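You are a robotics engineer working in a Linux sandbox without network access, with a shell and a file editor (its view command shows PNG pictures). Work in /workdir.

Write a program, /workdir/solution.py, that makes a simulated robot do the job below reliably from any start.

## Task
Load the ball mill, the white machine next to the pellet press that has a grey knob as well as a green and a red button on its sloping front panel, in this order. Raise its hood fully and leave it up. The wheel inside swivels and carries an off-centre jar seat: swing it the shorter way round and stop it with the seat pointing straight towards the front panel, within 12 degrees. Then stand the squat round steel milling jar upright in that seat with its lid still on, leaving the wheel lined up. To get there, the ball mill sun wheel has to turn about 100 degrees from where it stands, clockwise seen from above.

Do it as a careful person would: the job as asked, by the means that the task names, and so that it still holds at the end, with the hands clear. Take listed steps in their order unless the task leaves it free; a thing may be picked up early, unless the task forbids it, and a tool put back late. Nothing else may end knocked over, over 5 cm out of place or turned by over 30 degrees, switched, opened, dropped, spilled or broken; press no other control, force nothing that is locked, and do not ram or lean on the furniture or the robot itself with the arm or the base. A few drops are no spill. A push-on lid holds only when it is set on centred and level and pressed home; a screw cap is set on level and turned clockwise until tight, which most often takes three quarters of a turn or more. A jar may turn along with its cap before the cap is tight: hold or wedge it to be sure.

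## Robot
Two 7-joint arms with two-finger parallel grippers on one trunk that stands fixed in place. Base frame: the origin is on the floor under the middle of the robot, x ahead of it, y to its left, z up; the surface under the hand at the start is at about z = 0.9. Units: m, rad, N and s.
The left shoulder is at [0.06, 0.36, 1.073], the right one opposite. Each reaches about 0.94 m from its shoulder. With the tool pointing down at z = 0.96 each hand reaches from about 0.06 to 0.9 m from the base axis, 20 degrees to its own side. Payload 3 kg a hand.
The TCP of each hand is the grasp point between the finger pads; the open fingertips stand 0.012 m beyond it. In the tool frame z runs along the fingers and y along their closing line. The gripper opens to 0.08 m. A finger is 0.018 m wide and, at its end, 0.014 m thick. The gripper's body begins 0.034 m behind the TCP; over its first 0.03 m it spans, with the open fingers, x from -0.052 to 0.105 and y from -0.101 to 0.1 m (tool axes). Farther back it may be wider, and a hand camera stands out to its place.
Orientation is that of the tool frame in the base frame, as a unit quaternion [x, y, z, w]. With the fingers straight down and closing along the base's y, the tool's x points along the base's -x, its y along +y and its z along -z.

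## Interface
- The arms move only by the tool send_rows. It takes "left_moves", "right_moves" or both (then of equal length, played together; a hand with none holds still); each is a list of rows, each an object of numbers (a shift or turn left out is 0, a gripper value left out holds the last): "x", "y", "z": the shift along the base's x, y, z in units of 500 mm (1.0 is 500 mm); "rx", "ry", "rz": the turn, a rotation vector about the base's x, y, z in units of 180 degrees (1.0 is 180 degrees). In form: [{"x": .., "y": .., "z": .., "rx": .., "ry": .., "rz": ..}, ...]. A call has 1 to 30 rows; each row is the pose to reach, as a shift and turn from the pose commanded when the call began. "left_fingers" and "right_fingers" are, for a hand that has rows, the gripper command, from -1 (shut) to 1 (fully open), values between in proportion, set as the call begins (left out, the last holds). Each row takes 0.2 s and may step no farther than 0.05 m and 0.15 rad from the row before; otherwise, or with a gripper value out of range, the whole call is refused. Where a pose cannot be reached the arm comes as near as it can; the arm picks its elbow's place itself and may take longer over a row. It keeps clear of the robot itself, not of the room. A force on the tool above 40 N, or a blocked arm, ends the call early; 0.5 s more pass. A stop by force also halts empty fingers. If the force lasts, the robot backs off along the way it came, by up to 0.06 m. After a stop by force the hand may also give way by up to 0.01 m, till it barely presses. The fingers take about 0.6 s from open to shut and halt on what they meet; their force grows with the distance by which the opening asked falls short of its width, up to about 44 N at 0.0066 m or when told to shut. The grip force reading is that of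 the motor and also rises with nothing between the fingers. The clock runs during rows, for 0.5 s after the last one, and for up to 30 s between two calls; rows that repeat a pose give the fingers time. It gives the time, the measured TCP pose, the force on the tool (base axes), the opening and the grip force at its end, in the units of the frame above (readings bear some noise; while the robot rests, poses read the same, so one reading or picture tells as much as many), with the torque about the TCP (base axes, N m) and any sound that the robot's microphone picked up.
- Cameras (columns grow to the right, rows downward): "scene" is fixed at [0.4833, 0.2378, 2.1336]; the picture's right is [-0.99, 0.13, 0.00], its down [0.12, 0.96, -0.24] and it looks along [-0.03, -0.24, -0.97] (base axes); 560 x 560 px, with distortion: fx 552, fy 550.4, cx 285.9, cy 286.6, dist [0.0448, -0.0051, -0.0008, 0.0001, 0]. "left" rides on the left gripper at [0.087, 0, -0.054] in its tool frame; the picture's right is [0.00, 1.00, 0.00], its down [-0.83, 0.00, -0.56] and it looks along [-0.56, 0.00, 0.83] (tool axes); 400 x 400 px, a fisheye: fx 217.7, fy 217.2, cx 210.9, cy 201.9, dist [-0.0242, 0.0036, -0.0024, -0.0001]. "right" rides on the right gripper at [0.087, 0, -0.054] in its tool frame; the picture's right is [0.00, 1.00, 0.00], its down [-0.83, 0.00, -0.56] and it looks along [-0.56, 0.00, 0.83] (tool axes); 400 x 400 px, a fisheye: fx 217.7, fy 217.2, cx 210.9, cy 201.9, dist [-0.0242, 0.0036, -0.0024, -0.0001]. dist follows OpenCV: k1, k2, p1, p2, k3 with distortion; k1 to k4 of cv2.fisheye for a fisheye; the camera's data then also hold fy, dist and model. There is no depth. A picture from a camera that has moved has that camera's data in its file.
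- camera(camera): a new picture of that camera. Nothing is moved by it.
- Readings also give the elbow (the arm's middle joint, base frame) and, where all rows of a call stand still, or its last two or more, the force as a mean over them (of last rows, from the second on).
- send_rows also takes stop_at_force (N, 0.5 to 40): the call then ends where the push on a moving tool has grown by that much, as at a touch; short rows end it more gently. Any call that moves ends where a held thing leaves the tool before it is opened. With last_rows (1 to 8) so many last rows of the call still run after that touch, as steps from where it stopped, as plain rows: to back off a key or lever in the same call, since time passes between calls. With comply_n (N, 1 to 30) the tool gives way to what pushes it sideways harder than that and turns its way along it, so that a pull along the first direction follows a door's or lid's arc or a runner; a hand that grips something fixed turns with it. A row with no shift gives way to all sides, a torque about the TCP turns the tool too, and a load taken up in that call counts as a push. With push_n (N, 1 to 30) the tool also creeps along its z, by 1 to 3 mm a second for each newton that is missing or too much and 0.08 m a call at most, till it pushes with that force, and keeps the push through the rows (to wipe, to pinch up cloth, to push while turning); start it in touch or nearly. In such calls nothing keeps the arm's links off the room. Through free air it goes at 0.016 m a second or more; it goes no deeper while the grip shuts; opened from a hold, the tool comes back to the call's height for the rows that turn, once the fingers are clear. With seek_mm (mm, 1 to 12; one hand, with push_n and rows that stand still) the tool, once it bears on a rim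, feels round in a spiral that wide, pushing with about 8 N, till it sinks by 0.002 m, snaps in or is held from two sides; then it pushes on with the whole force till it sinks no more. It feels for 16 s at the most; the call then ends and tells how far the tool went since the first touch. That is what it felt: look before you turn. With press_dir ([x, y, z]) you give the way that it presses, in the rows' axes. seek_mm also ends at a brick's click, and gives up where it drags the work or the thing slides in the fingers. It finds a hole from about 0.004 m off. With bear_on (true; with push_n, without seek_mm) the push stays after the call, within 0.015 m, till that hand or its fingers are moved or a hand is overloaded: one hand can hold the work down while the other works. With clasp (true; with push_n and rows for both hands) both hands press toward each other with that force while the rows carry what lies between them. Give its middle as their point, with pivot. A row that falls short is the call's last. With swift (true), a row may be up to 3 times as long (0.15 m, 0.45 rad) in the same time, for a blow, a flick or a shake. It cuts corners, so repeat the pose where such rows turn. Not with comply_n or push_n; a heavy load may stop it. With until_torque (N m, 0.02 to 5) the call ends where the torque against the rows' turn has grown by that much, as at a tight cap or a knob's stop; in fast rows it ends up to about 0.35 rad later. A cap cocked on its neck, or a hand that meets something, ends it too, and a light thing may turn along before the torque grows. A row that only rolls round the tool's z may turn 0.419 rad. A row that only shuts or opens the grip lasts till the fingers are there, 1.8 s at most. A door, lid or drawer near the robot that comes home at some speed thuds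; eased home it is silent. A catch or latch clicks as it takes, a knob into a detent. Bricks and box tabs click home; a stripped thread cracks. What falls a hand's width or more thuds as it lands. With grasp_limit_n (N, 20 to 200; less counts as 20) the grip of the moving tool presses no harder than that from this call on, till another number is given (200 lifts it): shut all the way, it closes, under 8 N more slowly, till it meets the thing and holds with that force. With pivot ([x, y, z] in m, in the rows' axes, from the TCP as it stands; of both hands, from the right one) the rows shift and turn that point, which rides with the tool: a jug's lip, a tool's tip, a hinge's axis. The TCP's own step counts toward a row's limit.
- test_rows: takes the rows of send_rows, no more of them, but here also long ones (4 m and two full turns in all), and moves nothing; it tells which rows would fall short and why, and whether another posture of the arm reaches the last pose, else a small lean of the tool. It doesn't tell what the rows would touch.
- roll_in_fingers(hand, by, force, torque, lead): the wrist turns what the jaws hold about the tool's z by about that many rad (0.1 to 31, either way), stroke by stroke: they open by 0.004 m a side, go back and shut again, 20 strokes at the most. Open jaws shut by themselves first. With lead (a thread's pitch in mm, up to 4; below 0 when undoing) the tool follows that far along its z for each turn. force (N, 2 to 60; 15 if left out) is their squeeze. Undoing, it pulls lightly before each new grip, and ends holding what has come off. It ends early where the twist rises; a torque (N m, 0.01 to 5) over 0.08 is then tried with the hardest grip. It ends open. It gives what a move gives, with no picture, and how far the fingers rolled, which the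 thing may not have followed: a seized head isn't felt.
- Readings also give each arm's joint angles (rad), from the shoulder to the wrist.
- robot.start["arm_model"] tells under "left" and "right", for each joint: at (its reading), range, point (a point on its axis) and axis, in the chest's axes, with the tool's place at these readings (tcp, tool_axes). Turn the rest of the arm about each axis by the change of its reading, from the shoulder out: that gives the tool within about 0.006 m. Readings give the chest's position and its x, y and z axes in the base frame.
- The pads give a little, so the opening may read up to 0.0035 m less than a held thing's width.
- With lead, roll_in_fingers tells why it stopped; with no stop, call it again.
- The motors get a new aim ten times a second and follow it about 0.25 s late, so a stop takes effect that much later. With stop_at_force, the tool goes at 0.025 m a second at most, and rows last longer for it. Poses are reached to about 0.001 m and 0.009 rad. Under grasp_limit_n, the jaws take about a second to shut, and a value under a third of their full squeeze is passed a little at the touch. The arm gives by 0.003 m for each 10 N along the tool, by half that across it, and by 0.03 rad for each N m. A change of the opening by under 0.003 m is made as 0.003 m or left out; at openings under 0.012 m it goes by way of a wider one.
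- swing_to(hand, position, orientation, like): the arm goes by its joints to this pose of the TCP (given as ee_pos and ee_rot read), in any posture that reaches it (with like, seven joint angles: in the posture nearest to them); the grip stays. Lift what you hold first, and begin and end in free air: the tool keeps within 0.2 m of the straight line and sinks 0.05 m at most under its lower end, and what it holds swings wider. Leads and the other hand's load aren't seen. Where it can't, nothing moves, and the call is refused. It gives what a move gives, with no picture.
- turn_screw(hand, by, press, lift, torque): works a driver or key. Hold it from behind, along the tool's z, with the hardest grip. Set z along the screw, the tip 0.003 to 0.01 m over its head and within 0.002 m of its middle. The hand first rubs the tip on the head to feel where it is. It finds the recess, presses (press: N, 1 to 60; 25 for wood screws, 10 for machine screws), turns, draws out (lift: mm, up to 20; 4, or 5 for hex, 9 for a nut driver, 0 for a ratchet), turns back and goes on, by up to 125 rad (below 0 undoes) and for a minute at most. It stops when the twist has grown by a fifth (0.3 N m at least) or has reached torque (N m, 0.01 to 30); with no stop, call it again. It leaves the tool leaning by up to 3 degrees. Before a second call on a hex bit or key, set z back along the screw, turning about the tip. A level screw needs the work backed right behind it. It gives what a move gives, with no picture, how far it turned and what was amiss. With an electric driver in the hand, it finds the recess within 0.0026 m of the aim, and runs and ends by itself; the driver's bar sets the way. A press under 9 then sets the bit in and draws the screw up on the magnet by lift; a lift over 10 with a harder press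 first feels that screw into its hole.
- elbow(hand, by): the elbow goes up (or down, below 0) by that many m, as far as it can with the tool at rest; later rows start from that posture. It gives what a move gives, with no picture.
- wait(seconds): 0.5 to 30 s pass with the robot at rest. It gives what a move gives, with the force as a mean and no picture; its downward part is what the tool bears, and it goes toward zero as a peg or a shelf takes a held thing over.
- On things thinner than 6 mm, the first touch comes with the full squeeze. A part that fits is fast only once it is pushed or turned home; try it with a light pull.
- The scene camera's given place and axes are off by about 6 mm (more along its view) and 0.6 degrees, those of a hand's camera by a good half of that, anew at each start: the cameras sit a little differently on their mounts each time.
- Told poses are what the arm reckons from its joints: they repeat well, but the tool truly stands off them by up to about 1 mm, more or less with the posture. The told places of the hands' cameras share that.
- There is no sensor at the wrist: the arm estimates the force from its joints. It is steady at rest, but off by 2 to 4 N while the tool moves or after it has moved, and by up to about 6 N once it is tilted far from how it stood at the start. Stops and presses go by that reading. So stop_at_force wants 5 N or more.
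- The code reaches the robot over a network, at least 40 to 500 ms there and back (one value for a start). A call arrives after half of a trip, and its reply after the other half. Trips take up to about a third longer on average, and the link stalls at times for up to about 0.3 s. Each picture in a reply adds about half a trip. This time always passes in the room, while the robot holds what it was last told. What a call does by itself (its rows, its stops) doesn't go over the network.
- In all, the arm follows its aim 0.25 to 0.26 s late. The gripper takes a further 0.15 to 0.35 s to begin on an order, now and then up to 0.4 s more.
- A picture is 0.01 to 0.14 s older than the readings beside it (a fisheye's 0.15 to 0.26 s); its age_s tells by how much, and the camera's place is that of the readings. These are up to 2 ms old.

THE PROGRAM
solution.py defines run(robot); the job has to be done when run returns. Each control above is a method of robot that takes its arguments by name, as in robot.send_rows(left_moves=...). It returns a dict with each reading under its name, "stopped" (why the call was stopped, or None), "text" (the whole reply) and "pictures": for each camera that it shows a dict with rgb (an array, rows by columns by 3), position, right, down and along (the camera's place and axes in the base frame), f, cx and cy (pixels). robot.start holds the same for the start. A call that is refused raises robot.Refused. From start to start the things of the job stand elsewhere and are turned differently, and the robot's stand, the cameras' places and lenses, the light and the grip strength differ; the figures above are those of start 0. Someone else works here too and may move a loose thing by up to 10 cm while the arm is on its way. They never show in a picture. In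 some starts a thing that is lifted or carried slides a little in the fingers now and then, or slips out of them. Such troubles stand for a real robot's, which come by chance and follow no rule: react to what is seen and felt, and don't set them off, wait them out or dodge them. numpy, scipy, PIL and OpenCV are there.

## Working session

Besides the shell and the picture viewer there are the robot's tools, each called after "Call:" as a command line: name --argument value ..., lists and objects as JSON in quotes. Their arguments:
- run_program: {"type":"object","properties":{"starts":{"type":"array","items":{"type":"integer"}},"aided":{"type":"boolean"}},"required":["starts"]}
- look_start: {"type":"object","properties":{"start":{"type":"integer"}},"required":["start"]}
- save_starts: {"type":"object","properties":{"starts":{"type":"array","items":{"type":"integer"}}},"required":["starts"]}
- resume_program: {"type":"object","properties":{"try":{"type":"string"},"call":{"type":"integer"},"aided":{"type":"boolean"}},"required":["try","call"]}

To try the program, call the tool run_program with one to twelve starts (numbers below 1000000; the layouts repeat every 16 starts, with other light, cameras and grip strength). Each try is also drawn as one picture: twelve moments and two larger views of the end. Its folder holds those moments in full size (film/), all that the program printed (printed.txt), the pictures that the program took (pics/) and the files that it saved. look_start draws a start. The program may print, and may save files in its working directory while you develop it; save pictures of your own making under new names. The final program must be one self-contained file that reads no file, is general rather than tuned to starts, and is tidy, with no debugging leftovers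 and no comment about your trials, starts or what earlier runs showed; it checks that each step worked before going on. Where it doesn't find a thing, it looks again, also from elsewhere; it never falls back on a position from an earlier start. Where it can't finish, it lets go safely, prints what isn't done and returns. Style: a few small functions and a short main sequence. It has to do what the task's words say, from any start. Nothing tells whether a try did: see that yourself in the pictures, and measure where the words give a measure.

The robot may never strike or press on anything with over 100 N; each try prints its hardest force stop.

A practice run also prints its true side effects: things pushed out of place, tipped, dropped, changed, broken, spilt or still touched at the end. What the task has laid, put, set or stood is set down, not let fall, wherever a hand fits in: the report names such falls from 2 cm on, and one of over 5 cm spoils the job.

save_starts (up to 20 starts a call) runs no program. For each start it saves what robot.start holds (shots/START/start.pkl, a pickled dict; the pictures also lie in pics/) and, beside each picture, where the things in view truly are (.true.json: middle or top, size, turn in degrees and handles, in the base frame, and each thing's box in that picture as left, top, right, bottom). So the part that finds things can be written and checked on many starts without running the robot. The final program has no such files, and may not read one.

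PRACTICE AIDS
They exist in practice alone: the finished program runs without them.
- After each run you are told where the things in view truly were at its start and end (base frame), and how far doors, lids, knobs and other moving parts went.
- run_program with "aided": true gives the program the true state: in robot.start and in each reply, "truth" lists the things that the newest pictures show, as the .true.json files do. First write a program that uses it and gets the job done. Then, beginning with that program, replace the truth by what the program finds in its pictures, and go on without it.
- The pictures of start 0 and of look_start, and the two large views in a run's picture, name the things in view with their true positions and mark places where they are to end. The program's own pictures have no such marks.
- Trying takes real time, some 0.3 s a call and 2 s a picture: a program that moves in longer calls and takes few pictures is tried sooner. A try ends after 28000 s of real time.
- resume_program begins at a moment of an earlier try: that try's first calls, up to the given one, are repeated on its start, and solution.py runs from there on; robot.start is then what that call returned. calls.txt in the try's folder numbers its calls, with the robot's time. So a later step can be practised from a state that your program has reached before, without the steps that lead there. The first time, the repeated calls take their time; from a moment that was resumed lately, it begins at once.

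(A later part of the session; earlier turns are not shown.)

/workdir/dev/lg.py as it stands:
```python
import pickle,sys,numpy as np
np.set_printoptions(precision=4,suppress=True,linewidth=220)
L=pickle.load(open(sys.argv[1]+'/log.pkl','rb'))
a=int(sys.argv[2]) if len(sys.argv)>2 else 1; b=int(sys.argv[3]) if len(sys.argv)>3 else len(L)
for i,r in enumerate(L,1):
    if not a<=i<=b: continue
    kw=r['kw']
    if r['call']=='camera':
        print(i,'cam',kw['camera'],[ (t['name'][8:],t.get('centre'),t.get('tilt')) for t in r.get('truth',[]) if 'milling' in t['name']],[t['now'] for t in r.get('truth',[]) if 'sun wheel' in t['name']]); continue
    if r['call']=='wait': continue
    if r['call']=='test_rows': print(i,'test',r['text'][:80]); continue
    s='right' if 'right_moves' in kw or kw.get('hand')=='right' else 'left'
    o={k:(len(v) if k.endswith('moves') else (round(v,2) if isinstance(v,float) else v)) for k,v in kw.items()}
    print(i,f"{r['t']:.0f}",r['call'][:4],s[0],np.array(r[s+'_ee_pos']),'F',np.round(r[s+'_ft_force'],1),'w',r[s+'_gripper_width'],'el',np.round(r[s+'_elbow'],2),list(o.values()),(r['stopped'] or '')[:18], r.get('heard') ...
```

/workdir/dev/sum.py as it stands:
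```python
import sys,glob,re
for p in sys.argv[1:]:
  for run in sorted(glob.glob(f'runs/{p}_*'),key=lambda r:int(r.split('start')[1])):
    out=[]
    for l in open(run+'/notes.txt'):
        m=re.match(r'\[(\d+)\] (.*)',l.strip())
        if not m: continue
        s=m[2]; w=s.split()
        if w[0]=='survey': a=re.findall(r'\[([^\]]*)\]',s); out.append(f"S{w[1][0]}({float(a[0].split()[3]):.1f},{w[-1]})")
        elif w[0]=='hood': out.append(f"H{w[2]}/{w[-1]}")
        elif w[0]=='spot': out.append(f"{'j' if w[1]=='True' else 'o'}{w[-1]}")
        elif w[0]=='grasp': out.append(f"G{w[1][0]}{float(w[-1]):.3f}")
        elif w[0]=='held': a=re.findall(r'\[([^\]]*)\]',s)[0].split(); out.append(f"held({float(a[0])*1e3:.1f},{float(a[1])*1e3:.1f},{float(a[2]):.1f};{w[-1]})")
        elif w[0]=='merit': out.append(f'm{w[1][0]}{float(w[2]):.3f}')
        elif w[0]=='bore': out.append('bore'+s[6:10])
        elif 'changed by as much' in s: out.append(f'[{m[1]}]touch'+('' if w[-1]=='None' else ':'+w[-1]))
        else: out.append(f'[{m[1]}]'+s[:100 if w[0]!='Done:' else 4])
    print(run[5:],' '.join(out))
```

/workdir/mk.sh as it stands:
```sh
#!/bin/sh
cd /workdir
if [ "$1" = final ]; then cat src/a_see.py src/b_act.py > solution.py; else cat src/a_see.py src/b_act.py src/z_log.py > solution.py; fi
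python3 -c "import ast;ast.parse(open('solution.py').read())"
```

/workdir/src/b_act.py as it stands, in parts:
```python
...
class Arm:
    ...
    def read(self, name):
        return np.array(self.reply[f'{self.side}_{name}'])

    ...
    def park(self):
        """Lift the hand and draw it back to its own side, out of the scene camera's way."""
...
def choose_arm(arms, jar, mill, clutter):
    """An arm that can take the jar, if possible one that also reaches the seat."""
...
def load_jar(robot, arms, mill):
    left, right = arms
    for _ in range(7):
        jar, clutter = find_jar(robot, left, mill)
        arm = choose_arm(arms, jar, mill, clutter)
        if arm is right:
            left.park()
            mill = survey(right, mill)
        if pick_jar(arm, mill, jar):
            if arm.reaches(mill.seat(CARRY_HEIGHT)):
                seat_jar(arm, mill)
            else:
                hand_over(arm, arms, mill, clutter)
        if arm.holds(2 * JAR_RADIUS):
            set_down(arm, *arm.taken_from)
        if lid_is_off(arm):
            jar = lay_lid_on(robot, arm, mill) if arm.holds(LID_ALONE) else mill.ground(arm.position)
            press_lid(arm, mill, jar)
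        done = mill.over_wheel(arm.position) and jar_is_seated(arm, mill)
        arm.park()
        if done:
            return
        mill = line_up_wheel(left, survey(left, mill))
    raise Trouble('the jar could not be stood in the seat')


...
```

```bash
cd /workdir && python3 dev/sum.py 034 | cut -c1-700; python3 dev/lg.py runs/034_start27 52 90; sed -n 1,20p runs/034_start27/notes.txt
```

```text
034_start19 Sl(100.1,0.68) H-0.5/0.68 H73.5/0.70 [32]touch H103.0/0.85 Sl(3.4,0.76) j0.99 j0.95 ml0.030 mr-1.000 j0.97 Gl0.030 j0.85 held(-0.5,-0.4,0.4;0.44) j0.81 bore0.31 [94]Done
034_start22 Sl(100.6,0.65) H-0.5/0.66 H68.0/0.66 [32]touch H103.0/0.78 Sl(1.6,0.71) j0.99 j0.96 ml-0.019 mr-1.000 j0.96 Gl-0.020 Sl(1.6,0.72) j0.99 j0.96 ml-0.020 mr-1.000 j0.97 Gl-0.020 Sl(1.6,0.69) j0.99 j0.97 ml-0.019 mr-1.000 j0.97 Gl-0.019 Sl(1.7,0.71) j0.99 j0.95 ml-0.020 mr-1.000 j0.97 Gl-0.020 Sl(1.6,0.7) j0.99 j0.98 ml-0.020 mr-1.000 j0.94 Gl-0.020 Sl(1.5,0.71) j0.99 j0.96 ml-0.019 mr-1.000 j0.96 Gl-0.020 Sl(1.6,0.72) j0.99 j0.97 ml-0.020 mr-1.000 j0.97 Gl-0.020 Sl(1.5,0.68) [270]Not done: standing the jar in the seat (the jar could not be stood in the seat).
034_start27 Sl(100.3,0.72) H-0.5/0.68 H78.0/0.75 [32]touch H103.0/0.84 Sl(1.6,0.75) j0.99 j0.97 ml-0.007 mr-1.000 j0.97 Gl-0.007 Sl(1.5,0.76) j0.99 j0.97 ml-0.007 mr-1.000 j0.97 Gl-0.007 Sl(1.6,0.78) j0.99 j0.97 ml-0.007 mr-1.000 j0.97 Gl-0.007 Sl(1.5,0.78) j0.99 j0.97 ml-0.007 mr-1.000 j0.98 Gl-0.006 Sl(1.5,0.78) j0.99 j0.98 ml-0.007 mr-1.000 j0.97 Gl-0.007 Sl(1.4,0.8) j0.99 j0.97 ml-0.007 mr-1.000 j0.97 Gl-0.007 Sl(1.5,0.77) j0.99 j0.97 ml-0.007 mr-1.000 j0.97 Gl-0.007 Sl(1.5,0.76) [274]Not done: standing the jar in the seat (the jar could not be stood in the seat).
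034_start28 Sl(100.5,0.69) H-0.5/0.72 H74.0/0.70 [32]touch H103.5/0.83 Sl(-0.0,0.73) j0.99 j0.98 ml0.004 mr-1.000 j0.97 Gl0.003 j0.98 held(0.5,1.8,0.2;0.37) j0.83 bore0.37 [95]Done
034_start30 Sl(100.3,0.68) H-0.5/0.73 H74.0/0.68 [32]touch H103.0/0.85 Sl(1.5,0.73) j0.98 j0.94 ml0.030 mr-1.000 j0.95 Gl0.030 j0.86 held(-1.2,-1.7,-0.5;0.34) j0.82 bore0.38 [96]Done
034_start32 Sl(100.3,0.63) H-0.5/0.67 H75.0/0.73 [32]touch H103.0/0.84 Sl(1.1,0.75) j0.98 j0.97 ml0.030 mr-1.000 j0.97 Gl0.030 j0.88 held(-0.8,0.1,0.8;0.36) j0.8 bore0.26 [96]Done
034_start37 Sl(100.4,0.66) H-0.5/0.72 H74.5/0.68 [32]touch H103.0/0.87 Sl(-0.0,0.73) j0.99 j0.97 ml0.030 mr-1.000 j0.95 Gl0.030 j0.96 held(-0.2,-2.3,-1.5;0.38) j0.83 bore0.36 [96]Done
034_start40 Sl(100.0,0.66) H-0.5/0.69 H74.0/0.67 [32]touch H103.5/0.83 Sl(1.3,0.74) j0.98 j0.95 ml0.030 mr-1.000 j0.95 Gl0.030 j0.85 held(-0.2,-0.9,0.4;0.49) j0.8 bore0.35 [94]Done
52 105 send l [0.5764 0.1799 1.1998] F [0.5 0.9 1.8] w 0.0798 el [0.12 0.33 1.39] [1]  
53 107 send l [0.5572 0.1866 1.4231] F [1.4 0.7 2. ] w 0.0798 el [0.21 0.32 1.36] [6]  
54 110 send l [0.3095 0.5408 1.4228] F [2.1 0.1 0.6] w 0.0798 el [-0.03  0.33  1.39] [11]  
55 cam scene [('jar', [0.434, -0.08, 0.926], 0)] [1.4]
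56 115 send l [ 0.4245 -0.0875  1.2307] F [0.1 1.8 1.8] w 0.0798 el [0.14 0.3  1.38] [17]  
58 cam left [('jar', [0.434, -0.08, 0.926], 0), ('jar cap', [0.434, -0.08, 0.962], 0)] [1.4]
59 test every row is in reach
60 test right hand would fall short: row 1, 2 (row 1: the arm would meet the other arm; 
61 test right hand would fall short: row 1, 2 (row 1: the arm would meet the other arm; 
62 test right hand would fall short: row 1, 2 (row 1: the arm would meet the other arm; 
63 test right hand would fall short: row 1, 2 (row 1: the arm would meet the other arm; 
64 test right hand would fall short: row 1, 2 (row 1: the arm would meet the other arm; 
65 test right hand would fall short: row 1, 2 (row 1: the arm would meet the other arm; 
66 test right hand would fall short: row 1, 2 (row 1: the arm would meet the other arm; 
67 test right hand would fall short: row 1, 2 (row 1: the arm would meet the other arm; 
68 118 send l [ 0.4338 -0.0785  1.2301] F [0.8 1.9 1.4] w 0.0798 el [0.14 0.3  1.38] [1]  
70 cam left [('jar', [0.434, -0.08, 0.926], 0), ('jar cap', [0.434, -0.08, 0.962], 0)] [1.4]
71 test every row is in reach
72 120 send l [ 0.4009 -0.041   1.4243] F [0.8 0.7 0.3] w 0.0798 el [0.18 0.26 1.36] [5]  
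73 124 send l [0.3099 0.5405 1.4225] F [1.3 0.5 1.3] w 0.0798 el [-0.02  0.33  1.39] [15]  
74 126 send l [0.31   0.5398 1.4221] F [0.1 1.3 1.2] w 0.0798 el [-0.02  0.33  1.39] [4, 1.0]  
75 129 send l [0.5759 0.18   1.2   ] F [0.7 1.1 1.6] w 0.0798 el [0.12 0.32 1.39] [13]  
77 cam left [('jar', [0.434, -0.08, 0.926], 0), ('jar cap', [0.434, -0.08, 0.962], 0)] [1.4]
78 135 send l [0.5766 0.1807 1.1995] F [ 0.3 -0.1  0.6] w 0.0798 el [0.12 0.33 1.39] [22]  
80 cam left [('jar', [0.434, -0.08, 0.926], 0), ('jar cap', [0.434, -0.08, 0.962], 0)] [1.4]
81 139 send l [0.5762 0.1805 1.1996] F [ 0.3 -0.8  0.4] w 0.0798 el [0.12 0.33 1.39] [11]  
83 cam left [('jar', [0.434, -0.08, 0.926], 0), ('jar cap', [0.434, -0.08, 0.962], 0)] [1.4]
84 142 send l [0.5764 0.1803 1.2007] F [ 0.7 -0.3  0.6] w 0.0798 el [0.12 0.33 1.39] [1]  
85 144 send l [0.5575 0.1869 1.4232] F [1.3 0.8 1.1] w 0.0798 el [0.21 0.33 1.36] [6]  
86 147 send l [0.3098 0.5401 1.4224] F [0.2 0.4 1.1] w 0.0798 el [-0.01  0.31  1.39] [11]  
87 cam scene [('jar', [0.434, -0.08, 0.926], 0)] [1.4]
88 152 send l [ 0.4264 -0.0852  1.2308] F [0.3 0.7 1.5] w 0.0798 el [0.08 0.24 1.38] [17]  
90 cam left [('jar', [0.434, -0.08, 0.926], 0), ('jar cap', [0.434, -0.08, 0.962], 0)] [1.4]
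[16] survey left [  0.6617   0.1791  -0.6856 100.288 ] [ 0.0009 -0.0053  0.0039  0.0038  0.0018 -0.0056] 0.72
[19] hood at -0.5 degrees 0.68
[28] hood at 78.0 degrees 0.75
[32] stopped in row 13 (left hand): the force on the tool changed by as much as was asked; the  None
[36] hood at 103.0 degrees 0.84
[51] survey left [ 0.6613  0.1794 -0.6659  1.5747] [ 0.0006 -0.0054  0.0044  0.0022 -0.0003 -0.0053] 0.75
[55] spot True [ 0.4251 -0.0863  0.9   ] 0.99
[58] spot True [ 0.4336 -0.0791  0.9   ] 0.97
[59] merit left -0.007174648811897794
[67] merit right -1.0
[70] spot True [ 0.4338 -0.079   0.9   ] 0.97
[71] grasp left [ 0.4338 -0.079   0.9   ] -0.007364156062078707
[83] survey left [ 0.6615  0.1794 -0.6649  1.5366] [ 0.0006 -0.0051  0.0045  0.0019  0.0001 -0.0049] 0.76
[87] spot True [ 0.4251 -0.0863  0.9   ] 0.99
[90] spot True [ 0.4337 -0.0798  0.9   ] 0.97
[91] merit left -0.006719865526975687
[99] merit right -1.0
[102] spot True [ 0.4343 -0.0792  0.9   ] 0.97
[103] grasp left [ 0.4343 -0.0792  0.9   ] -0.007469854581999332
[115] survey left [ 0.6615  0.1799 -0.5268  1.6256] [ 0.0007 -0.0053  0.0046  0.0023 -0.0013 -0.003 ] 0.78
```

```bash
cd /workdir && python3 - <<'E'
s=open('src/b_act.py').read()
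def rep(a,b):
    global s
    assert s.count(a)==1,(a,s.count(a))
    s=s.replace(a,b)
rep('''        arm = choose_arm(arms, jar, mill, clutter)
        if arm is right:
            left.park()
''','''        left.park()
        arm = choose_arm(arms, jar, mill, clutter)
        if arm is right:
''')
open('src/b_act.py','w').write(s)
E
./mk.sh; python3 dev/lg.py runs/034_start30 1 40
```

```text
1 1 send l [0.5725 0.36   1.4233] F [-0.5 -0.7  0.6] w 0.0801 el [0.19 0.36 1.37] [3]  
2 4 send l [0.3111 0.5393 1.4225] F [0.5 0.  1. ] w 0.0801 el [-0.04  0.36  1.38] [8]  
3 6 send r [ 0.5734 -0.36    1.4228] F [-0.3  0.2  2. ] w 0.0801 el [ 0.19 -0.36  1.37] [3]  
4 8 send r [ 0.3098 -0.54    1.4227] F [ 0.  -1.4  1.3] w 0.0801 el [-0.04 -0.37  1.38] [8]  
5 cam scene [('jar', [0.36, -0.323, 0.926], 0)] [100.0]
6 13 send l [0.4676 0.0329 1.3603] F [ 0.8 -1.4  0.9] w 0.0801 el [0.13 0.31 1.39] [14]  
7 15 send l [0.4678 0.0323 1.3607] F [ 0.6 -1.2  0.8] w 0.0801 el [0.13 0.31 1.39] [4, 1.0]  
8 17 send l [0.5831 0.0341 1.2588] F [-0.3 -0.4  0.1] w 0.0801 el [0.2  0.3  1.36] [7]  
10 cam left [('jar', [0.36, -0.323, 0.926], 0)] [100.0]
11 24 send l [0.5833 0.0358 1.2604] F [-0.2 -0.1  1.8] w 0.0801 el [0.21 0.32 1.36] [22]  
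13 cam left [('jar', [0.36, -0.323, 0.926], 0)] [100.0]
14 28 send l [0.5835 0.0354 1.2598] F [-0.7 -0.5  2.1] w 0.0801 el [0.2  0.31 1.36] [11]  
16 cam left [('jar', [0.36, -0.323, 0.926], 0)] [100.0]
17 34 send l [0.4015 0.0312 1.36  ] F [-0.8 -0.8  2. ] w 0.0 el [-0.13  0.28  1.32] [10, -1.0]  
19 cam left [('jar', [0.36, -0.323, 0.926], 0)] [100.0]
20 38 send l [0.3818 0.0314 1.1902] F [-0.5 -1.5  1.5] w 0.0399 el [-0.12  0.34  1.35] [14, 0.0]  
21 41 send l [0.4396 0.0323 1.1505] F [-1.2 -0.5  2.8] w 0.0399 el [-0.07  0.3   1.36] [8]  
22 44 send l [0.439  0.0321 1.1499] F [-3.3 -1.1  1.9] w 0.0098 el [-0.07  0.3   1.36] [4, 20, -1.0]  
23 50 send l [0.7731 0.0319 1.5266] F [-4.6  4.   0.6] w 0.0098 el [0.28 0.24 1.28] [30]  
24 53 send l [0.7724 0.0325 1.528 ] F [-2.4 -1.6  5.3] w 0.0347 el [0.28 0.24 1.28] [4, -0.12]  
25 55 send l [0.7055 0.0305 1.5448] F [-2.  -1.2  1.4] w 0.035 el [0.21 0.3  1.35] [4]  
26 59 send l [0.4014 0.0314 1.3607] F [-0.7 -1.6  1.9] w 0.0 el [-0.11  0.32  1.35] [14, -1.0]  
28 cam left [('jar', [0.36, -0.323, 0.926], 0)] [100.0]
29 64 send r [ 0.7542 -0.1577  1.2951] F [-1.6 -0.7 -0.5] w 0.0 el [ 0.18 -0.34  1.38] [16, -1.0]  
30 66 send r [ 0.7739 -0.158   1.3045] F [-1.3 -0.1 -0.6] w 0.0 el [ 0.19 -0.34  1.37] [3]  
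31 71 send r [ 0.8773 -0.1577  1.3173] F [-2.7 -1.3  0.6] w 0.0 el [ 0.29 -0.34  1.31] [25]  
32 75 send r [ 0.8879 -0.1587  1.3172] F [-1.8 -0.6  1.2] w 0.0 el [ 0.3  -0.34  1.3 ] [30, 10] stopped in row 16  
33 77 send r [ 0.7544 -0.1578  1.2941] F [-0.5 -1.7  1.4] w 0.0 el [ 0.18 -0.34  1.38] [4]  
34 79 send r [ 0.567  -0.2122  1.4223] F [-1.7 -1.4  0.8] w 0.0 el [-0.02 -0.39  1.39] [6]  
35 82 send r [ 0.3091 -0.5397  1.4236] F [-0.8  0.   0.7] w 0.0 el [-0.06 -0.42  1.37] [11]  
36 82 send l [0.4017 0.0312 1.3594] F [-0.7 -1.4  1.9] w 0.0 el [-0.11  0.32  1.35] [1, -1.0]  
38 cam left [('jar', [0.36, -0.323, 0.926], 0)] [100.0]
39 86 send l [ 0.6731 -0.0391  1.1914] F [ 0.4 -0.9  2.1] w 0.0 el [0.27 0.28 1.32] [9]  
40 88 send l [ 0.6737 -0.0383  1.1904] F [-0.1 -1.3  2.1] w 0.028 el [0.27 0.28 1.32] [4, -0.3]  
```

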